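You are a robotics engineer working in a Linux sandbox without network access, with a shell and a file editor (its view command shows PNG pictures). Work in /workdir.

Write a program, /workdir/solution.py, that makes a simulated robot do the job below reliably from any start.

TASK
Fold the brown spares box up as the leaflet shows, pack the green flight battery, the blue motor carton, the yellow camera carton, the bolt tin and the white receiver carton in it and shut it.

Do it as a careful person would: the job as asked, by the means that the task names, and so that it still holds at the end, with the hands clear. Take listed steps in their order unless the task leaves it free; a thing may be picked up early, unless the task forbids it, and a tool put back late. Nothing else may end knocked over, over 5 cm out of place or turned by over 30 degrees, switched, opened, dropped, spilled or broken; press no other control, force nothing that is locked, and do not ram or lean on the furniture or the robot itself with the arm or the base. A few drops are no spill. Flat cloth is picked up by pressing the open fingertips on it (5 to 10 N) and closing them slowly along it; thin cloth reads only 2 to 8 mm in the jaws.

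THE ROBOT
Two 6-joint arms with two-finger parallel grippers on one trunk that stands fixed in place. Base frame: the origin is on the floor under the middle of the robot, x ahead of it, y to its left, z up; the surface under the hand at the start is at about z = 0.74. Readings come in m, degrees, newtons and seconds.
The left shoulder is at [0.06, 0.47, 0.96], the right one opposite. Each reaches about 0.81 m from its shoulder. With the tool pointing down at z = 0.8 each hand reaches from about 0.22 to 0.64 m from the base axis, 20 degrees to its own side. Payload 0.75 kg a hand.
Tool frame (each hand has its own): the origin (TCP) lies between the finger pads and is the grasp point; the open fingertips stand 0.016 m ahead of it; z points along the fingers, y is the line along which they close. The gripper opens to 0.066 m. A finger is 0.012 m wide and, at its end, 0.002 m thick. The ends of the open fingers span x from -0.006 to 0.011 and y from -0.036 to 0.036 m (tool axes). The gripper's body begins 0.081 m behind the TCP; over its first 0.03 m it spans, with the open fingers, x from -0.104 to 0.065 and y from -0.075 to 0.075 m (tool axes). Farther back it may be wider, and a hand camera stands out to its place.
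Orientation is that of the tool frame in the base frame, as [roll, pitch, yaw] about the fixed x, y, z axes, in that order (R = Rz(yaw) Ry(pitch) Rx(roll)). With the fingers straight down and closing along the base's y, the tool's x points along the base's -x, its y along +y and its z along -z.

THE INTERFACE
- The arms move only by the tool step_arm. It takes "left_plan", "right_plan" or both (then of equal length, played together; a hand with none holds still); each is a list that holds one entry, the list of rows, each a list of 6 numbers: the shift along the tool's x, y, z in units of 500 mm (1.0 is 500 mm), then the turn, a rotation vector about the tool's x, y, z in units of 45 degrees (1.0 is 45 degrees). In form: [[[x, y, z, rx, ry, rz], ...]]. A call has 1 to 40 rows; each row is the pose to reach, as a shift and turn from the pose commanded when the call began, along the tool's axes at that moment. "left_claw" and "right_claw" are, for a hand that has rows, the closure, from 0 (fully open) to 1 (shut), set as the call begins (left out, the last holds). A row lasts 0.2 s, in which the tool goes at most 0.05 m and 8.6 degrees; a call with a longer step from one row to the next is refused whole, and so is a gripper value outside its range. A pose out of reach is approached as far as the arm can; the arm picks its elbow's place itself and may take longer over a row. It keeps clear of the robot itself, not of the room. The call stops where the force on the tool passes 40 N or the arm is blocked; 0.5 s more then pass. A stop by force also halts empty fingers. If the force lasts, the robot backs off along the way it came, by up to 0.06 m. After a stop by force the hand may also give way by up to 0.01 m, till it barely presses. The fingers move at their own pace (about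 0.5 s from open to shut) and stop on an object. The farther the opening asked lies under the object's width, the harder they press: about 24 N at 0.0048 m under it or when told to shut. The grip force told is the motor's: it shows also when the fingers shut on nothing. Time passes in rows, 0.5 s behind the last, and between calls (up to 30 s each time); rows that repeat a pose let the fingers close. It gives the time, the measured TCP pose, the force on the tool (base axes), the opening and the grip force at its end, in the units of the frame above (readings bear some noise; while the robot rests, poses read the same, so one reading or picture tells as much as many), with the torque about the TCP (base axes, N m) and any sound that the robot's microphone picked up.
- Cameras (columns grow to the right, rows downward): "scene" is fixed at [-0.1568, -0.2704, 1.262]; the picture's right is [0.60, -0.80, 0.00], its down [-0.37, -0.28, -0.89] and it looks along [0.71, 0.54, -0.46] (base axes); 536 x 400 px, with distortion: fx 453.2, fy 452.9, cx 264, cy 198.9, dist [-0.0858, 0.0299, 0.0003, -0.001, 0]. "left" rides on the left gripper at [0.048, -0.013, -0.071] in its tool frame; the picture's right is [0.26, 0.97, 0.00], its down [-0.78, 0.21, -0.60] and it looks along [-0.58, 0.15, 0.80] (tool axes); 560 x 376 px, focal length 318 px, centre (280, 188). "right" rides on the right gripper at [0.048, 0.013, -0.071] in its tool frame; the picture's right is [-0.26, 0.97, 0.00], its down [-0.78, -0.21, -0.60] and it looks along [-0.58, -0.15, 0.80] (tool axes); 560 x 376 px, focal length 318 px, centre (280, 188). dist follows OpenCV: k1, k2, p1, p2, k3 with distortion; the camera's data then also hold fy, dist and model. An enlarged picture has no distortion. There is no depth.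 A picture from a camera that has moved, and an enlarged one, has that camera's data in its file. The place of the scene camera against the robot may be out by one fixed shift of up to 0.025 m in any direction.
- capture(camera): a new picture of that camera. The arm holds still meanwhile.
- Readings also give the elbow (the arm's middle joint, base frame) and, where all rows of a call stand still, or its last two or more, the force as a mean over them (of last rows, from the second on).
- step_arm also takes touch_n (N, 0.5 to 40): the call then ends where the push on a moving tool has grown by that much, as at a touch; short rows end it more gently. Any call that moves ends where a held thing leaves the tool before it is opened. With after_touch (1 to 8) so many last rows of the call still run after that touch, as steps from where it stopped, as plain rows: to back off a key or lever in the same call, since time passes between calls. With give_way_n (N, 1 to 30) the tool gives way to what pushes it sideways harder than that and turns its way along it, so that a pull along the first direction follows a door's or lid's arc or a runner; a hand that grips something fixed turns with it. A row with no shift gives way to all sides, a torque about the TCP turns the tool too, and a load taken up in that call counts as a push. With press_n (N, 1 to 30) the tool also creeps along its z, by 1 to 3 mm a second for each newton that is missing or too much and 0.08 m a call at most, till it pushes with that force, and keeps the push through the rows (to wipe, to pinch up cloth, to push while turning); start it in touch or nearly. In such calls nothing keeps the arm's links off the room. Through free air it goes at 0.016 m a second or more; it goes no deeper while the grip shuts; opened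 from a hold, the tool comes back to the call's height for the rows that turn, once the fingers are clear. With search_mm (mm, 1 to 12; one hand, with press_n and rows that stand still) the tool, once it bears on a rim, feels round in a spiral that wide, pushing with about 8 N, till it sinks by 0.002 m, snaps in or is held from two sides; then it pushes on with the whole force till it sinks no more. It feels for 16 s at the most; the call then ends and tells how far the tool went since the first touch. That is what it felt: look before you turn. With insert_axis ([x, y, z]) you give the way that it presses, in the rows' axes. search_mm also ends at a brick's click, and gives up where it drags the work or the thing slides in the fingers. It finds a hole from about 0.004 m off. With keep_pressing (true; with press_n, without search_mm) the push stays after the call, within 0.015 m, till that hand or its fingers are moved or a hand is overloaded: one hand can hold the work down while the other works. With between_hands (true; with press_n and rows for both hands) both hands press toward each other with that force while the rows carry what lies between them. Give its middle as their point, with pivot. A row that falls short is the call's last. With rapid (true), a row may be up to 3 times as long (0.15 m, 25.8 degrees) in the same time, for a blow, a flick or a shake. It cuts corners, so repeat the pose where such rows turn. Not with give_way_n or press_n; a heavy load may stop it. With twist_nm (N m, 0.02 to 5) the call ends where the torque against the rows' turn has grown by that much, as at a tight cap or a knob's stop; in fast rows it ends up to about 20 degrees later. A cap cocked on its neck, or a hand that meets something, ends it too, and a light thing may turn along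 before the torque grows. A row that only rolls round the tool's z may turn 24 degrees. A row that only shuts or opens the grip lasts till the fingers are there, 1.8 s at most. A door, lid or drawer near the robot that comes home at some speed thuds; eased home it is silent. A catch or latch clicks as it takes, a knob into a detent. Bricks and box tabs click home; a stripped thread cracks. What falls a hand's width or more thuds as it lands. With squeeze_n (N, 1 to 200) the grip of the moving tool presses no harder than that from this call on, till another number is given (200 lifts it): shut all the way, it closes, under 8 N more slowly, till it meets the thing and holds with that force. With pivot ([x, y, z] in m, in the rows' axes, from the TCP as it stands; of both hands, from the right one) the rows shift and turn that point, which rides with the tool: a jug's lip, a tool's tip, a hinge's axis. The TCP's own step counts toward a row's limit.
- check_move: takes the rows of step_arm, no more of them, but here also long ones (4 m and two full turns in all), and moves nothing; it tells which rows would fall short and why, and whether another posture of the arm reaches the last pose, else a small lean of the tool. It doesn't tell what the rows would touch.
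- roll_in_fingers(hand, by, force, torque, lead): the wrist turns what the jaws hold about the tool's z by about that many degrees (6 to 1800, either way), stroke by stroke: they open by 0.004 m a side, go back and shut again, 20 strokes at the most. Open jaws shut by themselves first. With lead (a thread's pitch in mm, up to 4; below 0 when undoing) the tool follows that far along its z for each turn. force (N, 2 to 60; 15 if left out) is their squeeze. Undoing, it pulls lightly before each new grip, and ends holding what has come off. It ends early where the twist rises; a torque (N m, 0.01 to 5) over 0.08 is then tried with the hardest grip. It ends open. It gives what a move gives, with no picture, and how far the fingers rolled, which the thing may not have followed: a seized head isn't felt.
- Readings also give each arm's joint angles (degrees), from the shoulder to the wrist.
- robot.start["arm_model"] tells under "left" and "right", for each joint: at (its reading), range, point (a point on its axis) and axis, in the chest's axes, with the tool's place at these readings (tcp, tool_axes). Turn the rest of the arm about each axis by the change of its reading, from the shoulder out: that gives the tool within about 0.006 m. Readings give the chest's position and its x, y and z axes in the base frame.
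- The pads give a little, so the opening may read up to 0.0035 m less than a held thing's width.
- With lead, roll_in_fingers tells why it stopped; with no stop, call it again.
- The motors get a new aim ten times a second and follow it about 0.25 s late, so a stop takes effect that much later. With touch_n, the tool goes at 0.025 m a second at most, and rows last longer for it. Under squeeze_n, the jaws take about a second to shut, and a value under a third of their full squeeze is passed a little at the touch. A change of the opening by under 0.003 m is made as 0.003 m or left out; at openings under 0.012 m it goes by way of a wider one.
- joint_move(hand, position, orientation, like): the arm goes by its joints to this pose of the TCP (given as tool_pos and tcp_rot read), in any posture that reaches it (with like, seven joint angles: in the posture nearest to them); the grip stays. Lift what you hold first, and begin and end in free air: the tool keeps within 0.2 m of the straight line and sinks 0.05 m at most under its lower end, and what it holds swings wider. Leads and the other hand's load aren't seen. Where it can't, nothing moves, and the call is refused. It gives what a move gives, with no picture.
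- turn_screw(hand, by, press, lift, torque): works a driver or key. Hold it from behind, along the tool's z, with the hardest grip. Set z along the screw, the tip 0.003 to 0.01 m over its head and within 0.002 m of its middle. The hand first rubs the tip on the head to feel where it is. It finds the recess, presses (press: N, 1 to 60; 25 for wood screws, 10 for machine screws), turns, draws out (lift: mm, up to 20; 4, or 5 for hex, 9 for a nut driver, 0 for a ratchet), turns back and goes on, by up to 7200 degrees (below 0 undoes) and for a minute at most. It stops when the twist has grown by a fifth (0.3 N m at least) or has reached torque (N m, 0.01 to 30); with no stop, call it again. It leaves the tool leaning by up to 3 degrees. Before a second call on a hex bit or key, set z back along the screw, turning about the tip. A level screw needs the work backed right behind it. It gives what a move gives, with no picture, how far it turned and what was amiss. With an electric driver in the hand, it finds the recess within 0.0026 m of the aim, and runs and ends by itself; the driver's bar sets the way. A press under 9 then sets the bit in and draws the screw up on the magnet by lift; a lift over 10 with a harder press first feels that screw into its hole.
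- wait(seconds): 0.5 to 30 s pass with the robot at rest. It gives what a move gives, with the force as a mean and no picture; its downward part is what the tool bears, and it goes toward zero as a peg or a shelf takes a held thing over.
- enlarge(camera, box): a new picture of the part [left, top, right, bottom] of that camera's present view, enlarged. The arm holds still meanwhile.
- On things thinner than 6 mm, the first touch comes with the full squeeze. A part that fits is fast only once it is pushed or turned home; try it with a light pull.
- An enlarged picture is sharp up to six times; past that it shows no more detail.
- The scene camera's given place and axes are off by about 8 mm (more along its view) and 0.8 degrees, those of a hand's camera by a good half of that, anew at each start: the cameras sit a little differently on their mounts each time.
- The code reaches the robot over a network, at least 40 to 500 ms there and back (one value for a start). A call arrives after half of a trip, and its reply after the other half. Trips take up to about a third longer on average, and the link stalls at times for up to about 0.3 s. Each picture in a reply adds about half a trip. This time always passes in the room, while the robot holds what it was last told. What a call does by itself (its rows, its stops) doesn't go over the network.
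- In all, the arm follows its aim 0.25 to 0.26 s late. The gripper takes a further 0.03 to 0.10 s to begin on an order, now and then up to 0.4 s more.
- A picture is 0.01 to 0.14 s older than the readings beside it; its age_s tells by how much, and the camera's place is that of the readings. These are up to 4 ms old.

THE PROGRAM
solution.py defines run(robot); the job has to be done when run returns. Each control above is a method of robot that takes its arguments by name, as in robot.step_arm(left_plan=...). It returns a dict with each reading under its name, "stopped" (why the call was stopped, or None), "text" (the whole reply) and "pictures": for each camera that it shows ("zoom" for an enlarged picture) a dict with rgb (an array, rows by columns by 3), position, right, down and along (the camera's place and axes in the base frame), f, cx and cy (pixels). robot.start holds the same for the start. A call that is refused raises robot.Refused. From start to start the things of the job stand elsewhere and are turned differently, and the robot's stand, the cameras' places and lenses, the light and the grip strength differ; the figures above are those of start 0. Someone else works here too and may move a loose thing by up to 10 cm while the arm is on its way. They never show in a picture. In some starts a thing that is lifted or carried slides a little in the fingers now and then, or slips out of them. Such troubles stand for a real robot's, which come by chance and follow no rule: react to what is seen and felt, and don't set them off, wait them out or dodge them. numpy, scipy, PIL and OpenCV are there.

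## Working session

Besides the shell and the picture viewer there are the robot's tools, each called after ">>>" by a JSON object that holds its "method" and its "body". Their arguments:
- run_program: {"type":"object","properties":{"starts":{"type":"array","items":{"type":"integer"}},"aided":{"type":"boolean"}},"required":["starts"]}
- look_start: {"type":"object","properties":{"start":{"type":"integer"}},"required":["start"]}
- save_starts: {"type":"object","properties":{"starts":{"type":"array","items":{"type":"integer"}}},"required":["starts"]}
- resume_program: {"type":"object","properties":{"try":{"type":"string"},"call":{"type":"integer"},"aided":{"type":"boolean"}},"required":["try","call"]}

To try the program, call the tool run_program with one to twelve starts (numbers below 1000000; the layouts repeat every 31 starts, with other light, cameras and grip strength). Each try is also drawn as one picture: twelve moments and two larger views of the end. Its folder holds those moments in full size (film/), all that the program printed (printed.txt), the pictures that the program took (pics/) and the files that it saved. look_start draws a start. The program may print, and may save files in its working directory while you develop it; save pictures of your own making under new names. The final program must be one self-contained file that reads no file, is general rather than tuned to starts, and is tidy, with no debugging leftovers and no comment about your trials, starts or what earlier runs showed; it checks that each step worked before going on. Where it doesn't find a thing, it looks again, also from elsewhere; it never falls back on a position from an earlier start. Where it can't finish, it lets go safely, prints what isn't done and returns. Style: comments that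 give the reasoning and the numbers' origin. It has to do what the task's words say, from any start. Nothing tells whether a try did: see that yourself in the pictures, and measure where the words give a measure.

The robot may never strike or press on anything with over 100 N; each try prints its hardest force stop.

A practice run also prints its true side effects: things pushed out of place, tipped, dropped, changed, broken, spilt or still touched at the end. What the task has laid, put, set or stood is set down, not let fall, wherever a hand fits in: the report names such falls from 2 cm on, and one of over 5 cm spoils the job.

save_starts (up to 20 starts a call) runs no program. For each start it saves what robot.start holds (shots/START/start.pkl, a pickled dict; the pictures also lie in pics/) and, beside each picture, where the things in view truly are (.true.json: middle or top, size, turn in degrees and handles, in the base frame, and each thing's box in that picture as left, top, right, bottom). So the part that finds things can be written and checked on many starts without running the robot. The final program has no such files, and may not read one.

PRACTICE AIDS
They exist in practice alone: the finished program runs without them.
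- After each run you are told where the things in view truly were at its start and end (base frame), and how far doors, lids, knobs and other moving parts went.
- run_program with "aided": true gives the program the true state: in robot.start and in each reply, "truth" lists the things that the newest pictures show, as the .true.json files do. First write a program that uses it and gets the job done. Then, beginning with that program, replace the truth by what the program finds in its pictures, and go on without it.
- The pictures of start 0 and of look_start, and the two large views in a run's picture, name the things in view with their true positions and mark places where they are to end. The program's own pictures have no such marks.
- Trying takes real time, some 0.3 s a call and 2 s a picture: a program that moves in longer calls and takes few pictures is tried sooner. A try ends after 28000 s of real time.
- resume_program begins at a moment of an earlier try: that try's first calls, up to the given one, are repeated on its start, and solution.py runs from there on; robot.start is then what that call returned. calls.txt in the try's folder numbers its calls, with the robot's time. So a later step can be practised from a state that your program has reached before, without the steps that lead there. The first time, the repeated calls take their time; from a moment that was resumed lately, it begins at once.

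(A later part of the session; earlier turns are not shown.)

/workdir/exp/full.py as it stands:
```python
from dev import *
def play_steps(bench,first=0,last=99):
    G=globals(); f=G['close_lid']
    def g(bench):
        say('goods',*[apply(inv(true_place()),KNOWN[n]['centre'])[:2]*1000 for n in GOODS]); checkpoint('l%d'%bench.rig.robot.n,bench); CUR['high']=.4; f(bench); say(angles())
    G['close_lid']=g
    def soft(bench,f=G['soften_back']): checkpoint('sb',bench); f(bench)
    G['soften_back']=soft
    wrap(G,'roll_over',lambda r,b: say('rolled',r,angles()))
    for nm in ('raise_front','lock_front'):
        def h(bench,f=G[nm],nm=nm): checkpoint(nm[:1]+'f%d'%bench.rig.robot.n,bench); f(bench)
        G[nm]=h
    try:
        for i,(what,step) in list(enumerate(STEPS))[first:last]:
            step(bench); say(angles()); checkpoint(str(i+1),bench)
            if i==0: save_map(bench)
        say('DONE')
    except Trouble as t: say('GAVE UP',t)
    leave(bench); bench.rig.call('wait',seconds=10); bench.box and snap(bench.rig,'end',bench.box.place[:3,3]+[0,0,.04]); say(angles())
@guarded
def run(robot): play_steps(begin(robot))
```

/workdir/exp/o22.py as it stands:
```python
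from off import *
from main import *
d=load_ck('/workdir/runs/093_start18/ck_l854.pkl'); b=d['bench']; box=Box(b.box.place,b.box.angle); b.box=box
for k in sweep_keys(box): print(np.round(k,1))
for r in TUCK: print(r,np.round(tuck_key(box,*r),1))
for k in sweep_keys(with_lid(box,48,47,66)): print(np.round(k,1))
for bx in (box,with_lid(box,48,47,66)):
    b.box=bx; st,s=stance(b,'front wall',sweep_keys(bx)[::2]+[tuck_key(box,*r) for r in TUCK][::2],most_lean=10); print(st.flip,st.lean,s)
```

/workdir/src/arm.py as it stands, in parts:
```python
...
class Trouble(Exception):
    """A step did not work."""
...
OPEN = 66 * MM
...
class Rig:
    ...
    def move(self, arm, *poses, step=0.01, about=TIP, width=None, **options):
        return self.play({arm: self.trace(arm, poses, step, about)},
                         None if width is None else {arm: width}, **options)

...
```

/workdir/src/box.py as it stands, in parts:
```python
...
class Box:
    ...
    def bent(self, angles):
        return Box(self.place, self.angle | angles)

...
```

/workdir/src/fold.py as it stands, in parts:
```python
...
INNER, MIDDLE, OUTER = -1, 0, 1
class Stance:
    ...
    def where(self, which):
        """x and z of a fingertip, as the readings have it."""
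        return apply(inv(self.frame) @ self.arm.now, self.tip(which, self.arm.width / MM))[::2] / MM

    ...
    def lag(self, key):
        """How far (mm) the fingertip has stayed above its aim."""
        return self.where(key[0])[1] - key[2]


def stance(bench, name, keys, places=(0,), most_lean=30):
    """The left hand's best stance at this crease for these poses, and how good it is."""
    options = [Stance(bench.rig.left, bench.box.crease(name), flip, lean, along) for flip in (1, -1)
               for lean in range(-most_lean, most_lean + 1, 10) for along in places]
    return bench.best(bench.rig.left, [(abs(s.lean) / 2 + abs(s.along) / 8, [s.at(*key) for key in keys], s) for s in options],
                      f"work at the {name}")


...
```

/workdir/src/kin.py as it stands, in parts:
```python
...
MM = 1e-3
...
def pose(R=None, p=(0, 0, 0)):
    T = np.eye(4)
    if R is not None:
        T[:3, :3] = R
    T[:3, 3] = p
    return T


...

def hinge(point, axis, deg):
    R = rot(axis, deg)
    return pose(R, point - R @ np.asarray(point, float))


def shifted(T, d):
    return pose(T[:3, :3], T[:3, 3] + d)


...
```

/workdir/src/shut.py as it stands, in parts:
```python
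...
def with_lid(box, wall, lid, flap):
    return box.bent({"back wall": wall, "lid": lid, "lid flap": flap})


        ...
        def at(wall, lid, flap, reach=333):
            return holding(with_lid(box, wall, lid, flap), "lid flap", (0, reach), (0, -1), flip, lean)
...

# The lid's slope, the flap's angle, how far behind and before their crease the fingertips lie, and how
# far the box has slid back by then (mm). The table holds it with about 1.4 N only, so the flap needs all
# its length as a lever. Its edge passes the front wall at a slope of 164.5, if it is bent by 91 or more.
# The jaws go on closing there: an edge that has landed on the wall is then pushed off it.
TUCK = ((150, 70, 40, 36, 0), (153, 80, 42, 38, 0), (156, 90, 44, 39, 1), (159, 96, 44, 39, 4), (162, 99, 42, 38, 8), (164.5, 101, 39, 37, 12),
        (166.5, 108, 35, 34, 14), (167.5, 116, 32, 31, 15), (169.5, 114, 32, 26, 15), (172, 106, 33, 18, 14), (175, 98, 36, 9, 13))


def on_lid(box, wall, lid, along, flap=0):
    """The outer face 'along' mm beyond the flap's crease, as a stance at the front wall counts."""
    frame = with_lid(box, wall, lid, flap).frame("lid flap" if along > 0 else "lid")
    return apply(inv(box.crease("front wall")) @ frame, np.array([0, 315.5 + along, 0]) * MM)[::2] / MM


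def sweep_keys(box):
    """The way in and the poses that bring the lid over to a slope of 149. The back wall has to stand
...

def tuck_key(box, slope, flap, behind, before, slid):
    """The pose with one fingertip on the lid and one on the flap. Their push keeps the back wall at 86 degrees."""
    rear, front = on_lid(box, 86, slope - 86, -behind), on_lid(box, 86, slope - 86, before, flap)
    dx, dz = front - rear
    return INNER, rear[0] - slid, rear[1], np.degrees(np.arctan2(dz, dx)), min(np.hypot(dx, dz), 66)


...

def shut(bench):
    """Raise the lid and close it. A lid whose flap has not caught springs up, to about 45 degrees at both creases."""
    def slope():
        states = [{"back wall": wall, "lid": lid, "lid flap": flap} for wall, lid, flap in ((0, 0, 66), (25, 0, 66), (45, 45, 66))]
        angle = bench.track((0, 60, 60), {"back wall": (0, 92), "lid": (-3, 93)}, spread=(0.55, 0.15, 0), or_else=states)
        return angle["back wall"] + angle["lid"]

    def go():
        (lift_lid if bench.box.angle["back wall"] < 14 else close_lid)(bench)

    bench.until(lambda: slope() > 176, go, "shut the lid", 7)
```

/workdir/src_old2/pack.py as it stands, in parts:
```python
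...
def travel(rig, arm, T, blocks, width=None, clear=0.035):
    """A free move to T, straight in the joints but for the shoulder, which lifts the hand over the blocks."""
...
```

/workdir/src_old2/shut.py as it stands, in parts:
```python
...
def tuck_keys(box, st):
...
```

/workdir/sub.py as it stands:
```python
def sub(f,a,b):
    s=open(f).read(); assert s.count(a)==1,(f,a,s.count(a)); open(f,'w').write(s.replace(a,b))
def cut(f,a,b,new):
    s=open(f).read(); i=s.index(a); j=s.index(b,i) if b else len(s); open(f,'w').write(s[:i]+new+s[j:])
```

```bash
cd /workdir; cat > e1.py <<'E'
from sub import *
f='src/shut.py'
cut(f,"# The lid's slope, the flap's angle","def on_lid",'''# The lid's slope, the flap's angle, how far behind and before their crease the fingertips lie, and how
# far the box has slid back by then (mm). The table holds it with about 1.4 N only, so the flap needs all
# its length as a lever. Its edge passes the front wall at a slope of 164.5, if it is bent by 91 or more.
# The jaws go on closing there: an edge that has landed on the wall is then pushed off it.
BEND_IN = ((150, 70, 40, 36, 0), (153, 80, 42, 38, 0), (156, 90, 44, 39, 1), (159, 96, 44, 39, 4), (162, 99, 42, 38, 8))
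PUSH_OFF = ((164.5, 101, 39, 37, 12), (166.5, 108, 35, 34, 14), (167.5, 116, 32, 31, 15), (169.5, 114, 32, 26, 15))
SINK_IN = ((172, 106, 33, 18, 14), (175, 98, 36, 9, 13))


''')
cut(f,"def tuck_key","def shut(bench)",'''def tuck_keys(box, rows, farther=0):
    """Poses with one fingertip on the lid and one on the flap. Their push keeps the back wall at 86 degrees."""
    keys = []
    for slope, flap, behind, before, slid in rows:
        rear, front = on_lid(box, 86, slope - 86, -behind), on_lid(box, 86, slope - 86, before, flap)
        dx, dz = front - rear
        keys.append((INNER, rear[0] - slid - farther, rear[1], np.degrees(np.arctan2(dz, dx)), min(np.hypot(dx, dz), 66)))
    return keys


def close_lid(bench):
    """Sweep the lid over. Then the jaws close on its corner like a fork, which bends the flap in, and
    carry it down till the flap is behind the front wall. A fingertip pushes it home."""
    rig, box = bench.rig, bench.box
    slope = box.angle["back wall"] + box.angle["lid"]
    sweep = sweep_keys(box) if slope < 150 else []
    press = [(INNER, *on_lid(box, 90, angle, -44), 3, 66) for angle in (85, 88, 90.5)]
    st = stance(bench, "front wall", sweep[::2] + tuck_keys(box, BEND_IN + PUSH_OFF)[1::2] + press[-1:], most_lean=10)[0]

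    def follow(keys, step):
        for key in keys:
            st.go(rig, key, step, width=key[4] * MM, squeeze_n=16, rest=0, loaded=True)
            if np.linalg.norm(st.where(key[0]) - key[1:3]) > 16:
                raise Trouble("the lid has caught on something")

    def tuck(first):
        """The lid is not let go between the tries: it would spring up."""
        for farther in range(first, first + 13, 4):
            keys = tuck_keys(box, PUSH_OFF, farther)
            follow(keys, 0.003)
            if st.lag(keys[-1]) < 6:
                return follow(tuck_keys(box, SINK_IN, farther), 0.004)
        raise Trouble("the flap does not go in")

    if sweep:
        bench.travel(st.arm, st.at(*sweep[0]), OPEN)
        st.go(rig, sweep[1], 0.02)
        follow(sweep[2:], 0.01)
        follow(tuck_keys(box, BEND_IN), 0.004)
        tuck(0)
    elif slope < 168:  # the flap's edge rests on the front wall
        key, = tuck_keys(box, [(slope - 1, 70, 42, 36, 0)])
        bench.travel(st.arm, st.at(*key) @ pose(p=-Z * 0.05), OPEN)
        st.go(rig, key)
        tuck(-8)
    else:
        bench.travel(st.arm, shifted(st.at(*press[0]), Z * 0.04), OPEN)
    for key in press:
        st.go(rig, key, 0.004, width=OPEN, squeeze_n=200)
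        if st.lag(key) > 4:
            break
    rig.move(st.arm, shifted(st.arm.goal, Z * 0.02), shifted(st.arm.goal, Z * 0.12), step=0.015)
    bench.box = with_lid(box, 89, 90, 88).bent({"left lid wing": 88, "right lid wing": 88})


''')
cut('src/kin.py',"def hinge(","\n\n\ndef " if False else "\n\n\n","") if False else None
E
PYTHONPATH=. python3 e1.py; cat src/kin.py src/lens.py; cat src/pack.py
```

```text
from functools import lru_cache
from itertools import product

import cv2
import numpy as np
from scipy.optimize import least_squares
from scipy.spatial.transform import Rotation as Rot

MM = 1e-3
X, Y, Z = np.eye(3)


# ---------------------------------------------------------------- geometry

def unit(v):
    v = np.asarray(v, float)
    return v / np.linalg.norm(v)


def rot(axis, deg):
    return cv2.Rodrigues(unit(axis) * np.radians(deg))[0]


def rotvec(R):
    return Rot.from_matrix(R).as_rotvec()


def pose(R=None, p=(0, 0, 0)):
    T = np.eye(4)
    if R is not None:
        T[:3, :3] = R
    T[:3, 3] = p
    return T


def inv(T):
    return pose(T[:3, :3].T, -T[:3, :3].T @ T[:3, 3])


def apply(T, points):
    return np.asarray(points, float) @ T[:3, :3].T + T[:3, 3]


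def nudge(x):
    """The pose of a shift x[:3] (m) and a rotation vector x[3:] (radians)."""
    return pose(cv2.Rodrigues(np.array(x[3:6], float))[0], x[:3])


def hinge(point, axis, deg):
    R = rot(axis, deg)
    return pose(R, point - R @ np.asarray(point, float))


def shifted(T, d):
    return pose(T[:3, :3], T[:3, 3] + d)


def gap(A, B):
    """Distance (m) and angle (degrees) between two poses."""
    c = (np.trace(A[:3, :3].T @ B[:3, :3]) - 1) / 2
    return np.linalg.norm(A[:3, 3] - B[:3, 3]), np.degrees(np.arccos(np.clip(c, -1, 1)))


def blend(A, B, t, about=(0, 0, 0)):
    """The pose at t between A and B; the point 'about' (tool axes) goes straight."""
    R = A[:3, :3] @ cv2.Rodrigues(t * rotvec(A[:3, :3].T @ B[:3, :3]))[0]
    return pose(R, (1 - t) * apply(A, about) + t * apply(B, about) - R @ about)


def spin(i, a):
    """Rotation by a (radians) about the coordinate axis i."""
    j, k = (i + 1) % 3, (i + 2) % 3
    R = np.eye(3)
    R[j, j] = R[k, k] = np.cos(a)
    R[k, j] = np.sin(a)
    R[j, k] = -R[k, j]
    return R


def on_table(x, y, heading, height):
    return pose(spin(2, heading), (x, y, height))


def heading_of(T):
    return np.arctan2(T[1, 0], T[0, 0])


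class Chain:
    """Kinematics of one arm. The link lengths are those of robot.start["arm_model"];
    its third joint is fixed and left out. The right arm mirrors the left."""

    UPPER, FORE, HAND = np.array([0.06, 0, 0.3]), 0.3, 0.2
    FLANGE = np.array([[0, 0, 1.0], [0, 1, 0], [-1, 0, 0]])

    def __init__(self, side, start):
        model = start["arm_model"][side]
        self.sign = -1.0 if side == "left" else 1.0
        self.shoulder = np.add(model["point"][1], start["chest position"])
        self.limits = np.radians(np.delete(model["range"], 2, 0))

    def links(self, q):
        """Tool pose, joint axes and a point on each axis."""
        s = self.sign
        waist = spin(2, s * q[0])
        elbow = self.shoulder + waist @ spin(1, q[1]) @ self.UPPER
        fore = waist @ spin(1, q[1] + q[2] - np.pi / 2)
        wrist = elbow + fore[:, 0] * self.FORE
        rolled = fore @ spin(0, s * q[3])
        hand = rolled @ spin(1, q[4]) @ spin(0, s * q[5])
        axes = [s * Z, waist[:, 1], waist[:, 1], s * fore[:, 0], rolled[:, 1], s * hand[:, 0]]
        points = [self.shoulder, self.shoulder, elbow, wrist, wrist, wrist]
        return pose(hand @ self.FLANGE, wrist + hand[:, 0] * self.HAND), np.array(axes), np.array(points)

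    def forward(self, q):
        return self.links(q)[0]

    def inverse(self, T, near=None):
        """Joint angles for T with the elbow up, or None. Of the two wrist postures it takes
        the one nearest to 'near', else the one with the wrist bent down."""
        s = self.sign
        w = T[:3, 3] - T[:3, 2] * self.HAND - self.shoulder
        heading, r, d = np.arctan2(w[1], w[0]), np.hypot(w[0], w[1]), np.linalg.norm(w)
        upper = np.linalg.norm(self.UPPER)
        c = (upper ** 2 + d ** 2 - self.FORE ** 2) / (2 * upper * d)
        if abs(c) > 1:
            return None
        lean = np.arctan2(r, w[2]) - np.arccos(c) - np.arctan2(self.UPPER[0], self.UPPER[2])
        elbow = spin(1, lean) @ self.UPPER
        pitch = np.arctan2(elbow[2] - w[2], r - elbow[0])
        M = (spin(2, heading) @ spin(1, pitch)).T @ T[:3, :3] @ self.FLANGE.T
        both = [np.array([s * heading, lean, pitch - lean + np.pi / 2,
                          s * np.arctan2(k * M[1, 0], -k * M[2, 0]),
                          k * np.arccos(np.clip(M[0, 0], -1, 1)),
                          s * np.arctan2(k * M[0, 1], k * M[0, 2])]) for k in (1, -1)]
        return both[0] if near is None else min(both, key=lambda q: np.abs(q - near).sum())
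from kin import *
# ---------------------------------------------------------------- cameras

def pixels(shot, points):
    """Columns and rows of points given in the camera's axes."""
    z = np.maximum(points[..., 2], 1e-3)
    x, y = points[..., 0] / z, points[..., 1] / z
    if "dist" in shot:
        k1, k2, p1, p2, k3 = shot["dist"]
        r2 = np.minimum(x * x + y * y, 1.5)
        s = 1 + k1 * r2 + k2 * r2 ** 2 + k3 * r2 ** 3
        x, y = x * s + 2 * p1 * x * y + p2 * (r2 + 2 * x * x), y * s + p1 * (r2 + 2 * y * y) + 2 * p2 * x * y
    return np.stack([shot["f"] * x + shot["cx"], shot.get("fy", shot["f"]) * y + shot["cy"]], -1) - 0.5


def sample(image, uv):
    uv = uv.astype(np.float32)
    return cv2.remap(image, uv[..., 0], uv[..., 1], cv2.INTER_LINEAR, borderMode=cv2.BORDER_REPLICATE)


def in_view(shot, uv, rim=3):
    h, w = shot["rgb"].shape[:2]
    return (uv[..., 0] > rim) & (uv[..., 0] < w - 1 - rim) & (uv[..., 1] > rim) & (uv[..., 1] < h - 1 - rim)


def painted(shot, solids):
    """The pixels that convex solids cover, each given by points on it."""
    mask, view = np.zeros(shot["rgb"].shape[:2], np.uint8), inv(shot["pose"])
    for points in solids:
        points = apply(view, points)
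        points = points[points[:, 2] > 0.02]
        if len(points) > 2:
            cv2.fillConvexPoly(mask, cv2.convexHull(np.int32(pixels(shot, points) * 16)), 1, shift=4)
    return mask
from fold import *
# ---------------------------------------------------------------- packing

# Where the goods go (mm, the box's axes): two rows that leave room for the open fingers, which
# close along y, and 12 mm or more for the wings and the flap. The two bright things lie apart, and the
# heavy ones at the back, where they hold the floor down while the back wall is raised.
SPOTS = dict(zip(GOODS, ((30, 36), (-46, 30), (-2, -35), (55, -29), (-57, -37))))
SPARE = 16 * MM  # by so much the jaws open wider than a thing


def spot_of(box, name):
    return apply(box.place, np.r_[np.array(SPOTS[name]) * MM, CARD])


def clasp(thing, foot, heading, lean):
    """The tool pose that holds the thing's upper 17 mm when it stands on 'foot'. The jaws close at
    right angles to 'heading', and the hand leans about their line, so that they stay on its faces."""
    R = spin(2, heading)
    return tool(TIP, foot + Z * max(thing.size[2] - 17 * MM, 7 * MM), R @ spin(1, np.radians(lean)) @ -Z, R @ Y)


def comfort(bench, arm, T, width, blocks):
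    """0 for a grip that leaves the joints 8 degrees and the hand 6 mm; a millimetre less counts as 3 degrees."""
    score = min(ease(arm, [shifted(T, Z * 0.06), T]) - 8, 0)
    if score > -20:
        score += 3 * min(bench.room([T, shifted(T, Z * 0.03)], blocks, min(width + SPARE, OPEN)).min() / MM - 6, 0)
    return score


def best_carry(bench, arm, name, thing, ends):
    """This arm's best way to take the thing to one of the ends (score, foot, heading of the grip):
    its score, the arm, the tool's first and last pose, and the width that it holds."""
    blocks, found = bench.blocks(arm, name, alone=True) + bench.panels(), []
    turns = range(0, 360, 30 if is_round(name, thing.size) else 90)

    def best(places, lean, width):
        poses = [(score, clasp(thing, foot, heading, lean)) for score, foot, heading in places]
        return max(((score + comfort(bench, arm, T, width, blocks), T) for score, T in poses), key=lambda way: way[0])

    for width in {side for side in thing.size[:2] if side < 54 * MM}:
        starts = [(0, thing.place[:3, 3], heading_of(thing.place) + np.radians(turn))
                  for turn in turns if thing.size[int(turn % 180 != 90)] == width]
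        for lean in range(-40, 41, 10):
            (first, start), (last, end) = best(starts, lean, width), best(ends, lean, width)
            found.append((first + last - abs(lean) / 10 - width / 0.03, arm, start, end, width))
    return max(found, key=lambda way: way[0])


def relays(bench, name):
    """Free places between the arms, where the right hand can leave a thing for the left one: on the
    bare table, or where another has stood. The best reached come first."""
    ground, radius = bench.ground, np.hypot(*bench.goods[name].size[:2]) / 2
    blocks = bench.blocks(bench.rig.left, name, alone=True) + bench.panels()
    feet = [np.array([x, y, ground.height]) for x in np.arange(0.36, 0.5, 0.03) for y in np.arange(-0.15, 0.16, 0.025)]
    feet = [foot for foot in feet if ground.at(ground.to_things, foot) > radius] + bench.vacated
    feet = [foot for foot in feet if min(block.distance(foot) for block in blocks) > radius + 0.018]
    return sorted(feet, key=lambda foot: foot[0] + 1.5 * abs(foot[1]))[:8]


def next_carry(bench, name):
    """Only the left hand reaches into the box. Where it reaches the thing badly, the right one helps;
    it leaves the gripped width along x, so that both hands can lean toward it. To help once more
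    with the same thing, it has to gain much."""
    (left, right), thing = bench.rig.arms, bench.goods[name]
    inside = [(0, spot_of(bench.box, name), heading_of(bench.box.place) + turn) for turn in (0, np.pi)]
    ways = [best_carry(bench, left, name, thing, inside)]
    if ways[0][0] < -8 and (feet := relays(bench, name)):
        onward = [best_carry(bench, left, name, Block(pose(spin(2, np.pi / 2), foot), thing.size), inside)[0] for foot in feet]
        ways.append(best_carry(bench, right, name, thing, [(score, foot, k * np.pi / 2) for score, foot in zip(onward, feet) for k in (-1, 1)]))
    score, *way = max(ways, key=lambda way: way[0] - 8 * bench.relayed.count(name) * (way[1] is right))
    if score < -45:
        raise Trouble(f"no hand finds a grip on the {name}")
    return way


def pick_up(bench, name, arm, T, width):
    """Take the thing at the pose T, if a last look shows that it is still there. That look is a poor
    one, from so near, and does not count twice in a row against the good one that went before."""
    rig, thing = bench.rig, bench.goods[name]
    bench.travel(arm, shifted(T, Z * 0.06), OPEN)
    rig.move(arm, shifted(T, Z * 0.036), step=0.015)
    rig.settle(arm, 1.5 * MM, tries=2)
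    share, place = match(without(rig.look(arm), bench.alike(name)), name, thing.size, thing.place[2, 3], thing.place[:3, 3],
                         0.02, 2 * MM, [heading_of(thing.place)])
    gone = share < 0.25 or gap(place, thing.place)[0] > 0.011
    bench.doubted = name if gone and bench.doubted != name else None
    if bench.doubted:
        raise Trouble("it is no longer where it was")
    rig.move(arm, T, step=0.007, width=min(width + SPARE, OPEN), squeeze_n=200)
    if arm.now[2, 3] > T[2, 3] + 6 * MM:
        raise Trouble("a finger has met something")
    rig.grip(arm, 0, rows=5, squeeze_n=18)
    if abs(arm.width - width + 1 * MM) > 4.5 * MM:
        raise Trouble("it is not between the jaws as planned")
    rig.move(arm, shifted(T, Z * 0.07), step=0.02, rest=0)


def put_down(bench, name, arm, T, width):
    """Set the thing down at the pose T. It may have slid lower in the jaws and then stands sooner,
    but not by as much as another thing or a wall is high."""
    rig = bench.rig
    bench.travel(arm, shifted(T, Z * 0.085), carried=name)
    if arm.width < width - 8 * MM:
        raise Slipped("it has left the jaws")
    rig.move(arm, shifted(T, Z * 0.032), step=0.018)
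    rig.settle(arm, 1.5 * MM, tries=1)
    for height in (14, 5, -1):
        rig.move(arm, shifted(T, Z * height * MM), step=0.006, loaded=True)
        left = arm.now[2, 3] - T[2, 3]
        if left > (height + 5) * MM:
            break
    if left > 17 * MM:
        rig.move(arm, shifted(T, Z * 0.085), step=0.02)
        raise Trouble("something is in its way")
    rig.grip(arm, min(width + 12 * MM, OPEN), rows=2, squeeze_n=200)
    rig.move(arm, shifted(T, Z * 0.075), step=0.02, rest=0)


def carry(bench, name):
    """Take the thing one leg on. True if it was set down in the box."""
    arm = next_carry(bench, name)[0]
    bench.make_room(arm, bench.goods[name].place[:3, 3])
    if not bench.sight(arm, [name], bench.goods[name].place[:3, 3]):
        bench.seek([name])
    arm, start, end, width = next_carry(bench, name)
    thing = bench.goods[name]
    bench.make_room(arm, np.minimum(start[:3, 3], end[:3, 3]) if arm is bench.rig.left else end[:3, 3])
    pick_up(bench, name, arm, start, width)
    if thing.place[2, 3] > bench.ground.height and bench.ground.at(bench.ground.board, thing.place[:3, 3]):
        bench.vacated.append(thing.place[:3, 3])
    try:
        put_down(bench, name, arm, end, width)
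    except Slipped:
        thing.place = pose(p=np.r_[arm.now[:2, 3], bench.ground.height])
        raise
    except Trouble:
        put_down(bench, name, arm, start, width)
        raise
    thing.place = end @ inv(start) @ thing.place
    if arm is bench.rig.right:
        bench.relayed.append(name)
    return arm is bench.rig.left


def pack(bench):
    """Put the goods in the box, the nearest first. One that has slipped and fallen in is taken up
    again and set in its place."""
    packed = set()

    def lies_well(name):
        spot = spot_of(bench.box, name)
        return bench.sight(bench.rig.left, [name], spot) and np.linalg.norm(bench.goods[name].place[:2, 3] - spot[:2]) < 0.016

    def go():
        if carry(bench, name):
            bench.track()
            if lies_well(name):
                packed.add(name)

    for name in sorted(GOODS, key=lambda name: bench.goods[name].place[0, 3]):
        bench.until(lambda: name in packed, go, f"pack the {name}", 9)
```

```bash
cd /workdir; cat > e1.py <<'E'
from sub import *
cut('src/kin.py',"def hinge(","def shifted","")
E
PYTHONPATH=. python3 e1.py; grep -n "hinge(" src/*.py exp/dev.py exp/full.py; sed -i 's/\[tuck_key(box,\*r) for r in TUCK\]/tuck_keys(box,BEND_IN+PUSH_OFF)/; /^for r in TUCK/d' exp/o22.py; (cd exp; python3 o22.py | tail -2); ./b exp/full.py; python3 -m pyflakes solution.py 2>&1 | head
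```

```text
1 0 20.0
1 0 10.878575534782653
python3.13: No module named pyflakes
```

>>> {"method": "run_program", "body": {"starts": [58,60,61,50,31,32,36,38,47,51,55,57], "aided": true}}

```text
start 58: the program ran to its end; ended at 1825 s after 818 calls; force stops 0; side effects: none; picture: runs/099_start58/film.png
truly, at the start (base frame, m): brown spares box middle [0.432, 0.426, 0.741], turned 163.0 degrees; green flight battery middle [0.468, -0.098, 0.76], turned -90.0 degrees; brown spares box inside top [0.432, 0.425, 0.743], turned 163.0 degrees; blue motor carton middle [0.339, -0.079, 0.759], turned -89.0 degrees; yellow camera carton middle [0.401, -0.133, 0.759], turned -98.0 degrees; bolt tin middle [0.527, -0.148, 0.756], turned -93.0 degrees; white receiver carton middle [0.575, -0.087, 0.756], turned -99.0 degrees; picking board middle [0.453, -0.11, 0.743], turned -93.0 degrees; video goggles middle [0.415, -0.29, 0.766], turned -90.0 degrees; brown spares box lid middle [0.364, 0.207, 0.741], turned to 0.0 degrees (shut 90.0, open 0.0); brown spares box lid flap middle [0.332, 0.105, 0.741], turned to 0.0 degrees (shut 90.0, open 0.0); brown spares box right lid wing middle [0.256, 0.237, 0.741], turned to 0.0 degrees (shut 90.0, open 0.0); brown spares box back wall middle [0.397, 0.314, 0.741], turned to -0.0 degrees (shut 90.0, open 0.0); brown spares box left lid wing middle [0.47, 0.171, 0.741], turned to 0.0 degrees (shut 90.0, open 0.0); purple antenna middle [0.539, -0.26, 0.773], turned -90.0 degrees; brown spares box right back ear middle [0.281, 0.351, 0.741], turned to 0.0 degrees (shut 90.0, open 0.0)
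truly, at the end (base frame, m): brown spares box middle [0.418, 0.398, 0.741], turned 177.0 degrees; brown spares box lid middle [0.417, 0.391, 0.792], turned to 92.9 degrees (shut 90.0, open 0.0); brown spares box wall top middle [0.422, 0.487, 0.793], turned to 82.8 degrees (shut 90.0, open 0.0); brown spares box inner wall middle [0.422, 0.483, 0.768], turned to 96.3 degrees (shut 90.0, open 0.0); brown spares box left lid wing middle [0.509, 0.39, 0.772], turned to 91.2 degrees (shut 90.0, open 0.0); brown spares box front wall middle [0.422, 0.49, 0.767], turned to 89.5 degrees (shut 90.0, open 0.0); brown spares box left side middle [0.514, 0.394, 0.767], turned to 89.3 degrees (shut 90.0, open 0.0); brown spares box right front ear middle [0.354, 0.49, 0.767], turned to 89.6 degrees (shut 90.0, open 0.0); brown spares box right lid wing middle [0.326, 0.399, 0.772], turned to 90.0 degrees (shut 90.0, open 0.0); purple antenna middle [0.539, -0.32, 0.773], turned -90.0 degrees; brown spares box right side middle [0.321, 0.403, 0.767], turned to 89.3 degrees (shut 90.0, open 0.0); brown spares box back wall middle [0.413, 0.306, 0.767], turned to 87.6 degrees (shut 90.0, open 0.0); black tray middle [0.439, -0.518, 0.757], turned -90.0 degrees; brown spares box right back ear middle [0.345, 0.313, 0.767], turned to 89.7 degrees (shut 90.0, open 0.0); video goggles middle [0.415, -0.29, 0.766], turned -90.0 degrees; purple antenna middle [0.539, -0.26, 0.773], turned -90.0 degrees
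truly, parts that move: brown spares box lid turns from 90 (shut) to 0 (open) degrees: 0 at the start, -1.8 to 92.9 on the way, 92.9 at the end; brown spares box lid flap turns from 90 (shut) to 0 (open) degrees: 0 at the start, -0.1 to 121.4 on the way, 86.9 at the end; brown spares box right lid wing turns from 90 (shut) to 0 (open) degrees: 0 at the start, -0.1 to 168 on the way, 90 at the end; brown spares box back wall turns from 90 (shut) to 0 (open) degrees: -0 at the start, -0.8 to 90.5 on the way, 87.6 at the end; brown spares box left lid wing turns from 90 (shut) to 0 (open) degrees: 0 at the start, -0.1 to 169.1 on the way, 91.2 at the end; brown spares box right back ear turns from 90 (shut) to 0 (open) degrees: 0 at the start, -25.8 to 163.2 on the way, 89.7 at the end; brown spares box front wall turns from 90 (shut) to 0 (open) degrees: -0 at the start, -0.2 to 90.4 on the way, 89.5 at the end; brown spares box left side turns from 90 (shut) to 0 (open) degrees: 0 at the start, 0 to 147.5 on the way, 89.3 at the end

start 60: the program ran to its end; ended at 1640 s after 878 calls; force stops 0; side effects: none; picture: runs/099_start60/film.png
truly, at the start (base frame, m): brown spares box middle [0.513, 0.369, 0.741], turned 174.0 degrees; green flight battery middle [0.47, -0.066, 0.76], turned -77.0 degrees; brown spares box inside top [0.513, 0.368, 0.743], turned 174.0 degrees; blue motor carton middle [0.339, -0.077, 0.759], turned -76.0 degrees; yellow camera carton middle [0.413, -0.115, 0.759], turned -85.0 degrees; bolt tin middle [0.539, -0.101, 0.756], turned -80.0 degrees; white receiver carton middle [0.571, -0.03, 0.756], turned -86.0 degrees; brown spares box right lid wing middle [0.376, 0.151, 0.741], turned to 0.0 degrees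 (shut 90.0, open 0.0); brown spares box right back ear middle [0.379, 0.267, 0.741], turned to 0.0 degrees (shut 90.0, open 0.0); brown spares box lid middle [0.487, 0.141, 0.741], turned to 0.0 degrees (shut 90.0, open 0.0); brown spares box back wall middle [0.5, 0.253, 0.741], turned to -0.0 degrees (shut 90.0, open 0.0); picking board middle [0.458, -0.08, 0.743], turned -80.0 degrees; brown spares box right side middle [0.392, 0.383, 0.741], turned to 0.0 degrees (shut 90.0, open 0.0); brown spares box lid flap middle [0.475, 0.035, 0.741], turned to 0.0 degrees (shut 90.0, open 0.0); brown spares box left lid wing middle [0.598, 0.126, 0.741], turned to 0.0 degrees (shut 90.0, open 0.0); brown spares box left back ear middle [0.621, 0.24, 0.741], turned to 0.0 degrees (shut 90.0, open 0.0)
truly, at the end (base frame, m): brown spares box middle [0.425, 0.396, 0.741], turned 176.0 degrees; brown spares box wall top middle [0.431, 0.484, 0.793], turned to 82.9 degrees (shut 90.0, open 0.0); brown spares box lid middle [0.424, 0.389, 0.792], turned to 92.4 degrees (shut 90.0, open 0.0); brown spares box inner wall middle [0.431, 0.48, 0.768], turned to 96.2 degrees (shut 90.0, open 0.0); brown spares box front wall middle [0.431, 0.487, 0.767], turned to 89.5 degrees (shut 90.0, open 0.0); brown spares box left lid wing middle [0.517, 0.386, 0.772], turned to 88.6 degrees (shut 90.0, open 0.0); brown spares box left side middle [0.521, 0.389, 0.767], turned to 89.3 degrees (shut 90.0, open 0.0); brown spares box right lid wing middle [0.332, 0.399, 0.772], turned to 88.6 degrees (shut 90.0, open 0.0); brown spares box right side middle [0.328, 0.403, 0.767], turned to 89.3 degrees (shut 90.0, open 0.0); purple antenna middle [0.539, -0.32, 0.773], turned -90.0 degrees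; brown spares box back wall middle [0.418, 0.303, 0.767], turned to 87.7 degrees (shut 90.0, open 0.0); black tray middle [0.439, -0.518, 0.757], turned -90.0 degrees; brown spares box right back ear middle [0.351, 0.312, 0.767], turned to 89.8 degrees (shut 90.0, open 0.0); video goggles middle [0.414, -0.29, 0.766], turned -90.0 degrees; purple antenna middle [0.539, -0.26, 0.773], turned -90.0 degrees; antenna holder middle [0.539, -0.29, 0.749], turned -90.0 degrees
truly, parts that move: brown spares box right lid wing turns from 90 (shut) to 0 (open) degrees: 0 at the start, -0.1 to 168.2 on the way, 88.6 at the end; brown spares box right back ear turns from 90 (shut) to 0 (open) degrees: 0 at the start, -19.7 to 165.7 on the way, 89.8 at the end; brown spares box lid turns from 90 (shut) to 0 (open) degrees: 0 at the start, -2.2 to 92.4 on the way, 92.4 at the end; brown spares box back wall turns from 90 (shut) to 0 (open) degrees: -0 at the start, -0.6 to 90.1 on the way, 87.7 at the end; brown spares box right side turns from 90 (shut) to 0 (open) degrees: 0 at the start, -0.1 to 146 on the way, 89.3 at the end; brown spares box lid flap turns from 90 (shut) to 0 (open) degrees: 0 at the start, -0.1 to 123.2 on the way, 87.3 at the end; brown spares box left lid wing turns from 90 (shut) to 0 (open) degrees: 0 at the start, -0.1 to 168.1 on the way, 88.6 at the end; brown spares box left back ear turns from 90 (shut) to 0 (open) degrees: 0 at the start, -21.3 to 167.1 on the way, 89.8 at the end

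start 61: the program ran to its end; ended at 1952 s after 884 calls; force stops 0; side effects: none; picture: runs/099_start61/film.png
truly, at the start (base frame, m): brown spares box middle [0.44, 0.283, 0.741], turned 178.0 degrees; green flight battery middle [0.464, -0.192, 0.76], turned -87.0 degrees; brown spares box inside top [0.44, 0.282, 0.743], turned 178.0 degrees; blue motor carton middle [0.334, -0.18, 0.759], turned -86.0 degrees; yellow camera carton middle [0.399, -0.23, 0.759], turned -95.0 degrees; bolt tin middle [0.525, -0.239, 0.756], turned -90.0 degrees; white receiver carton middle [0.57, -0.175, 0.756], turned -96.0 degrees; picking board middle [0.449, -0.204, 0.743], turned -90.0 degrees; brown spares box lid flap middle [0.428, -0.053, 0.741], turned to 0.0 degrees (shut 90.0, open 0.0); video goggles middle [0.415, -0.39, 0.766], turned -90.0 degrees; purple antenna middle [0.539, -0.36, 0.773], turned -90.0 degrees; brown spares box right lid wing middle [0.32, 0.055, 0.741], turned to 0.0 degrees (shut 90.0, open 0.0); brown spares box right back ear middle [0.314, 0.171, 0.741], turned to 0.0 degrees (shut 90.0, open 0.0); brown spares box lid middle [0.432, 0.054, 0.741], turned to 0.0 degrees (shut 90.0, open 0.0); purple antenna middle [0.539, -0.42, 0.773], turned -90.0 degrees; antenna holder middle [0.539, -0.39, 0.749], turned -90.0 degrees
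truly, at the end (base frame, m): brown spares box middle [0.421, 0.412, 0.741], turned 178.0 degrees; brown spares box lid middle [0.42, 0.405, 0.792], turned to 92.4 degrees (shut 90.0, open 0.0); brown spares box wall top middle [0.424, 0.501, 0.793], turned to 83.8 degrees (shut 90.0, open 0.0); purple antenna middle [0.539, -0.42, 0.773], turned -90.0 degrees; brown spares box inner wall middle [0.424, 0.497, 0.768], turned to 95.4 degrees (shut 90.0, open 0.0); brown spares box front wall middle [0.425, 0.504, 0.767], turned to 89.5 degrees (shut 90.0, open 0.0); brown spares box left side middle [0.517, 0.408, 0.767], turned to 89.3 degrees (shut 90.0, open 0.0); purple antenna middle [0.539, -0.36, 0.773], turned -90.0 degrees; video goggles middle [0.415, -0.39, 0.766], turned -90.0 degrees; brown spares box right lid wing middle [0.328, 0.413, 0.772], turned to 88.2 degrees (shut 90.0, open 0.0); brown spares box right front ear middle [0.357, 0.504, 0.767], turned to 89.6 degrees (shut 90.0, open 0.0); brown spares box back wall middle [0.417, 0.32, 0.767], turned to 87.6 degrees (shut 90.0, open 0.0); brown spares box right side middle [0.324, 0.416, 0.767], turned to 89.3 degrees (shut 90.0, open 0.0); brown spares box right back ear middle [0.349, 0.327, 0.767], turned to 89.7 degrees (shut 90.0, open 0.0); antenna holder middle [0.539, -0.39, 0.749], turned -90.0 degrees; black tray middle [0.439, -0.618, 0.757], turned -90.0 degrees
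truly, parts that move: brown spares box lid flap turns from 90 (shut) to 0 (open) degrees: 0 at the start, -0.1 to 123.1 on the way, 87.3 at the end; brown spares box right lid wing turns from 90 (shut) to 0 (open) degrees: 0 at the start, -0.1 to 165.9 on the way, 88.2 at the end; brown spares box right back ear turns from 90 (shut) to 0 (open) degrees: 0 at the start, -22 to 162.7 on the way, 89.7 at the end; brown spares box lid turns from 90 (shut) to 0 (open) degrees: 0 at the start, -1.2 to 92.4 on the way, 92.4 at the end; brown spares box left lid wing turns from 90 (shut) to 0 (open) degrees: 0 at the start, -0.1 to 164.7 on the way, 88.6 at the end; brown spares box wall top turns from 90 (shut) to 0 (open) degrees: -0 at the start, -0 to 110.4 on the way, 83.8 at the end; brown spares box inner wall turns from 90 (shut) to 0 (open) degrees: -0 at the start, -0 to 108.7 on the way, 95.4 at the end; brown spares box front wall turns from 90 (shut) to 0 (open) degrees: -0 at the start, -0.2 to 91.3 on the way, 89.5 at the end

start 50: the program ran to its end; ended at 1816 s after 896 calls; force stops 0; side effects: none; picture: runs/099_start50/film.png
truly, at the start (base frame, m): brown spares box middle [0.429, 0.194, 0.741], turned 171.0 degrees; green flight battery middle [0.523, -0.244, 0.76], turned -94.0 degrees; brown spares box inside top [0.429, 0.193, 0.743], turned 171.0 degrees; blue motor carton middle [0.395, -0.218, 0.759], turned -93.0 degrees; yellow camera carton middle [0.454, -0.275, 0.759], turned -102.0 degrees; bolt tin middle [0.579, -0.298, 0.756], turned -97.0 degrees; white receiver carton middle [0.63, -0.239, 0.756], turned -103.0 degrees; brown spares box right back ear middle [0.291, 0.097, 0.741], turned to 0.0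 degrees (shut 90.0, open 0.0); brown spares box back wall middle [0.412, 0.078, 0.741], turned to -0.0 degrees (shut 90.0, open 0.0); brown spares box right lid wing middle [0.284, -0.019, 0.741], turned to 0.0 degrees (shut 90.0, open 0.0); brown spares box lid middle [0.395, -0.032, 0.741], turned to 0.0 degrees (shut 90.0, open 0.0); brown spares box right side middle [0.309, 0.213, 0.741], turned to -0.0 degrees (shut 90.0, open 0.0); brown spares box left back ear middle [0.532, 0.061, 0.741], turned to 0.0 degrees (shut 90.0, open 0.0); brown spares box left lid wing middle [0.505, -0.052, 0.741], turned to 0.0 degrees (shut 90.0, open 0.0); brown spares box lid flap middle [0.379, -0.138, 0.741], turned to 0.0 degrees (shut 90.0, open 0.0); video goggles middle [0.464, -0.44, 0.766], turned -90.0 degrees
truly, at the end (base frame, m): brown spares box middle [0.404, 0.361, 0.741], turned 174.0 degrees; brown spares box wall top middle [0.413, 0.449, 0.793], turned to 82.1 degrees (shut 90.0, open 0.0); brown spares box lid middle [0.403, 0.354, 0.792], turned to 92.7 degrees (shut 90.0, open 0.0); brown spares box inner wall middle [0.413, 0.445, 0.768], turned to 97.1 degrees (shut 90.0, open 0.0); brown spares box left front ear middle [0.481, 0.441, 0.767], turned to 89.6 degrees (shut 90.0, open 0.0); brown spares box front wall middle [0.414, 0.452, 0.767], turned to 89.5 degrees (shut 90.0, open 0.0); video goggles middle [0.464, -0.44, 0.766], turned -90.0 degrees; brown spares box left lid wing middle [0.495, 0.347, 0.772], turned to 88.7 degrees (shut 90.0, open 0.0); brown spares box left side middle [0.5, 0.35, 0.767], turned to 89.3 degrees (shut 90.0, open 0.0); purple antenna middle [0.589, -0.41, 0.773], turned -90.0 degrees; purple antenna middle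 [0.589, -0.47, 0.773], turned -90.0 degrees; brown spares box right lid wing middle [0.311, 0.367, 0.772], turned to 88.0 degrees (shut 90.0, open 0.0); brown spares box right side middle [0.308, 0.371, 0.767], turned to 89.3 degrees (shut 90.0, open 0.0); brown spares box left back ear middle [0.462, 0.266, 0.767], turned to 89.6 degrees (shut 90.0, open 0.0); brown spares box back wall middle [0.394, 0.269, 0.767], turned to 87.5 degrees (shut 90.0, open 0.0); antenna holder middle [0.589, -0.44, 0.749], turned -90.0 degrees
truly, parts that move: brown spares box right back ear turns from 90 (shut) to 0 (open) degrees: 0 at the start, -22 to 161.4 on the way, 89.6 at the end; brown spares box back wall turns from 90 (shut) to 0 (open) degrees: -0 at the start, -0.4 to 90.5 on the way, 87.5 at the end; brown spares box right lid wing turns from 90 (shut) to 0 (open) degrees: 0 at the start, -3.9 to 167.9 on the way, 88 at the end; brown spares box lid turns from 90 (shut) to 0 (open) degrees: 0 at the start, -2.6 to 92.7 on the way, 92.7 at the end; brown spares box right side turns from 90 (shut) to 0 (open) degrees: -0 at the start, -0.1 to 146.9 on the way, 89.3 at the end; brown spares box left back ear turns from 90 (shut) to 0 (open) degrees: 0 at the start, -27.2 to 164.6 on the way, 89.6 at the end; brown spares box left lid wing turns from 90 (shut) to 0 (open) degrees: 0 at the start, -0.1 to 168.3 on the way, 88.7 at the end; brown spares box lid flap turns from 90 (shut) to 0 (open) degrees: 0 at the start, -0.2 to 121.3 on the way, 87 at the end

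start 31: the program ran to its end; ended at 1707 s after 911 calls; force stops 0; side effects: none; picture: runs/099_start31/film.png
truly, at the start (base frame, m): brown spares box middle [0.466, 0.405, 0.741], turned 174.0 degrees; green flight battery middle [0.514, -0.094, 0.76], turned -82.0 degrees; brown spares box inside top [0.466, 0.404, 0.743], turned 174.0 degrees; blue motor carton middle [0.384, -0.093, 0.759], turned -81.0 degrees; yellow camera carton middle [0.454, -0.137, 0.759], turned -90.0 degrees; bolt tin middle [0.58, -0.135, 0.756], turned -85.0 degrees; white receiver carton middle [0.618, -0.067, 0.756], turned -91.0 degrees; brown spares box right back ear middle [0.333, 0.302, 0.741], turned to 0.0 degrees (shut 90.0, open 0.0); brown spares box right lid wing middle [0.331, 0.186, 0.741], turned to 0.0 degrees (shut 90.0, open 0.0); brown spares box back wall middle [0.454, 0.289, 0.741], turned to -0.0 degrees (shut 90.0, open 0.0); brown spares box lid middle [0.443, 0.177, 0.741], turned to 0.0 degrees (shut 90.0, open 0.0); picking board middle [0.501, -0.107, 0.743], turned -85.0 degrees; video goggles middle [0.464, -0.29, 0.766], turned -90.0 degrees; brown spares box lid flap middle [0.432, 0.07, 0.741], turned to 0.0 degrees (shut 90.0, open 0.0); brown spares box right side middle [0.345, 0.418, 0.741], turned to 0.0 degrees (shut 90.0, open 0.0); brown spares box left lid wing middle [0.554, 0.162, 0.741], turned to 0.0 degrees (shut 90.0, open 0.0)
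truly, at the end (base frame, m): brown spares box middle [0.414, 0.422, 0.741], turned 177.0 degrees; brown spares box lid middle [0.414, 0.415, 0.792], turned to 92.6 degrees (shut 90.0, open 0.0); brown spares box wall top middle [0.419, 0.511, 0.793], turned to 84.7 degrees (shut 90.0, open 0.0); brown spares box left lid wing middle [0.507, 0.414, 0.772], turned to 88.2 degrees (shut 90.0, open 0.0); brown spares box inner wall middle [0.419, 0.507, 0.768], turned to 94.5 degrees (shut 90.0, open 0.0); brown spares box left side middle [0.511, 0.417, 0.767], turned to 89.3 degrees (shut 90.0, open 0.0); brown spares box front wall middle [0.419, 0.514, 0.767], turned to 89.5 degrees (shut 90.0, open 0.0); brown spares box right lid wing middle [0.322, 0.424, 0.772], turned to 87.9 degrees (shut 90.0, open 0.0); brown spares box back wall middle [0.41, 0.33, 0.767], turned to 87.6 degrees (shut 90.0, open 0.0); brown spares box right front ear middle [0.352, 0.514, 0.767], turned to 89.6 degrees (shut 90.0, open 0.0); brown spares box right side middle [0.318, 0.428, 0.767], turned to 89.3 degrees (shut 90.0, open 0.0); brown spares box right back ear middle [0.342, 0.338, 0.767], turned to 89.7 degrees (shut 90.0, open 0.0); black tray middle [0.489, -0.518, 0.757], turned -90.0 degrees; video goggles middle [0.464, -0.29, 0.766], turned -90.0 degrees; purple antenna middle [0.589, -0.32, 0.773], turned -90.0 degrees; purple antenna middle [0.589, -0.26, 0.773], turned -90.0 degrees
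truly, parts that move: brown spares box right back ear turns from 90 (shut) to 0 (open) degrees: 0 at the start, -20.2 to 164.3 on the way, 89.7 at the end; brown spares box right lid wing turns from 90 (shut) to 0 (open) degrees: 0 at the start, -3.8 to 165 on the way, 87.9 at the end; brown spares box back wall turns from 90 (shut) to 0 (open) degrees: -0 at the start, -0.4 to 88.7 on the way, 87.6 at the end; brown spares box lid turns from 90 (shut) to 0 (open) degrees: 0 at the start, -1 to 92.6 on the way, 92.6 at the end; brown spares box lid flap turns from 90 (shut) to 0 (open) degrees: 0 at the start, -0.1 to 123.3 on the way, 87.1 at the end; brown spares box right side turns from 90 (shut) to 0 (open) degrees: 0 at the start, -0.1 to 146.3 on the way, 89.3 at the end; brown spares box left lid wing turns from 90 (shut) to 0 (open) degrees: 0 at the start, -0.1 to 166.7 on the way, 88.2 at the end; brown spares box front wall turns from 90 (shut) to 0 (open) degrees: -0 at the start, -0.2 to 91.5 on the way, 89.5 at the end

start 32: the program ran to its end; ended at 312 s after 111 calls; force stops 0; side effects: none; picture: runs/099_start32/film.png
truly, at the start (base frame, m): brown spares box middle [0.386, 0.277, 0.741], turned 167.0 degrees; green flight battery middle [0.452, -0.177, 0.76], turned -77.0 degrees; brown spares box inside top [0.385, 0.275, 0.743], turned 167.0 degrees; blue motor carton middle [0.322, -0.189, 0.759], turned -76.0 degrees; yellow camera carton middle [0.396, -0.227, 0.759], turned -85.0 degrees; bolt tin middle [0.521, -0.212, 0.756], turned -80.0 degrees; white receiver carton middle [0.553, -0.141, 0.756], turned -86.0 degrees; brown spares box back wall middle [0.359, 0.163, 0.741], turned to -0.0 degrees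 (shut 90.0, open 0.0); brown spares box left back ear middle [0.477, 0.135, 0.741], turned to 0.0 degrees (shut 90.0, open 0.0); brown spares box lid middle [0.332, 0.054, 0.741], turned to -0.0 degrees (shut 90.0, open 0.0); brown spares box lid flap middle [0.307, -0.051, 0.741], turned to 0.0 degrees (shut 90.0, open 0.0); brown spares box right back ear middle [0.24, 0.192, 0.741], turned to 0.0 degrees (shut 90.0, open 0.0); brown spares box left side middle [0.505, 0.248, 0.741], turned to 0.0 degrees (shut 90.0, open 0.0); brown spares box left lid wing middle [0.441, 0.024, 0.741], turned to 0.0 degrees (shut 90.0, open 0.0); picking board middle [0.441, -0.192, 0.743], turned -80.0 degrees; brown spares box right lid wing middle [0.223, 0.077, 0.741], turned to 0.0 degrees (shut 90.0, open 0.0)
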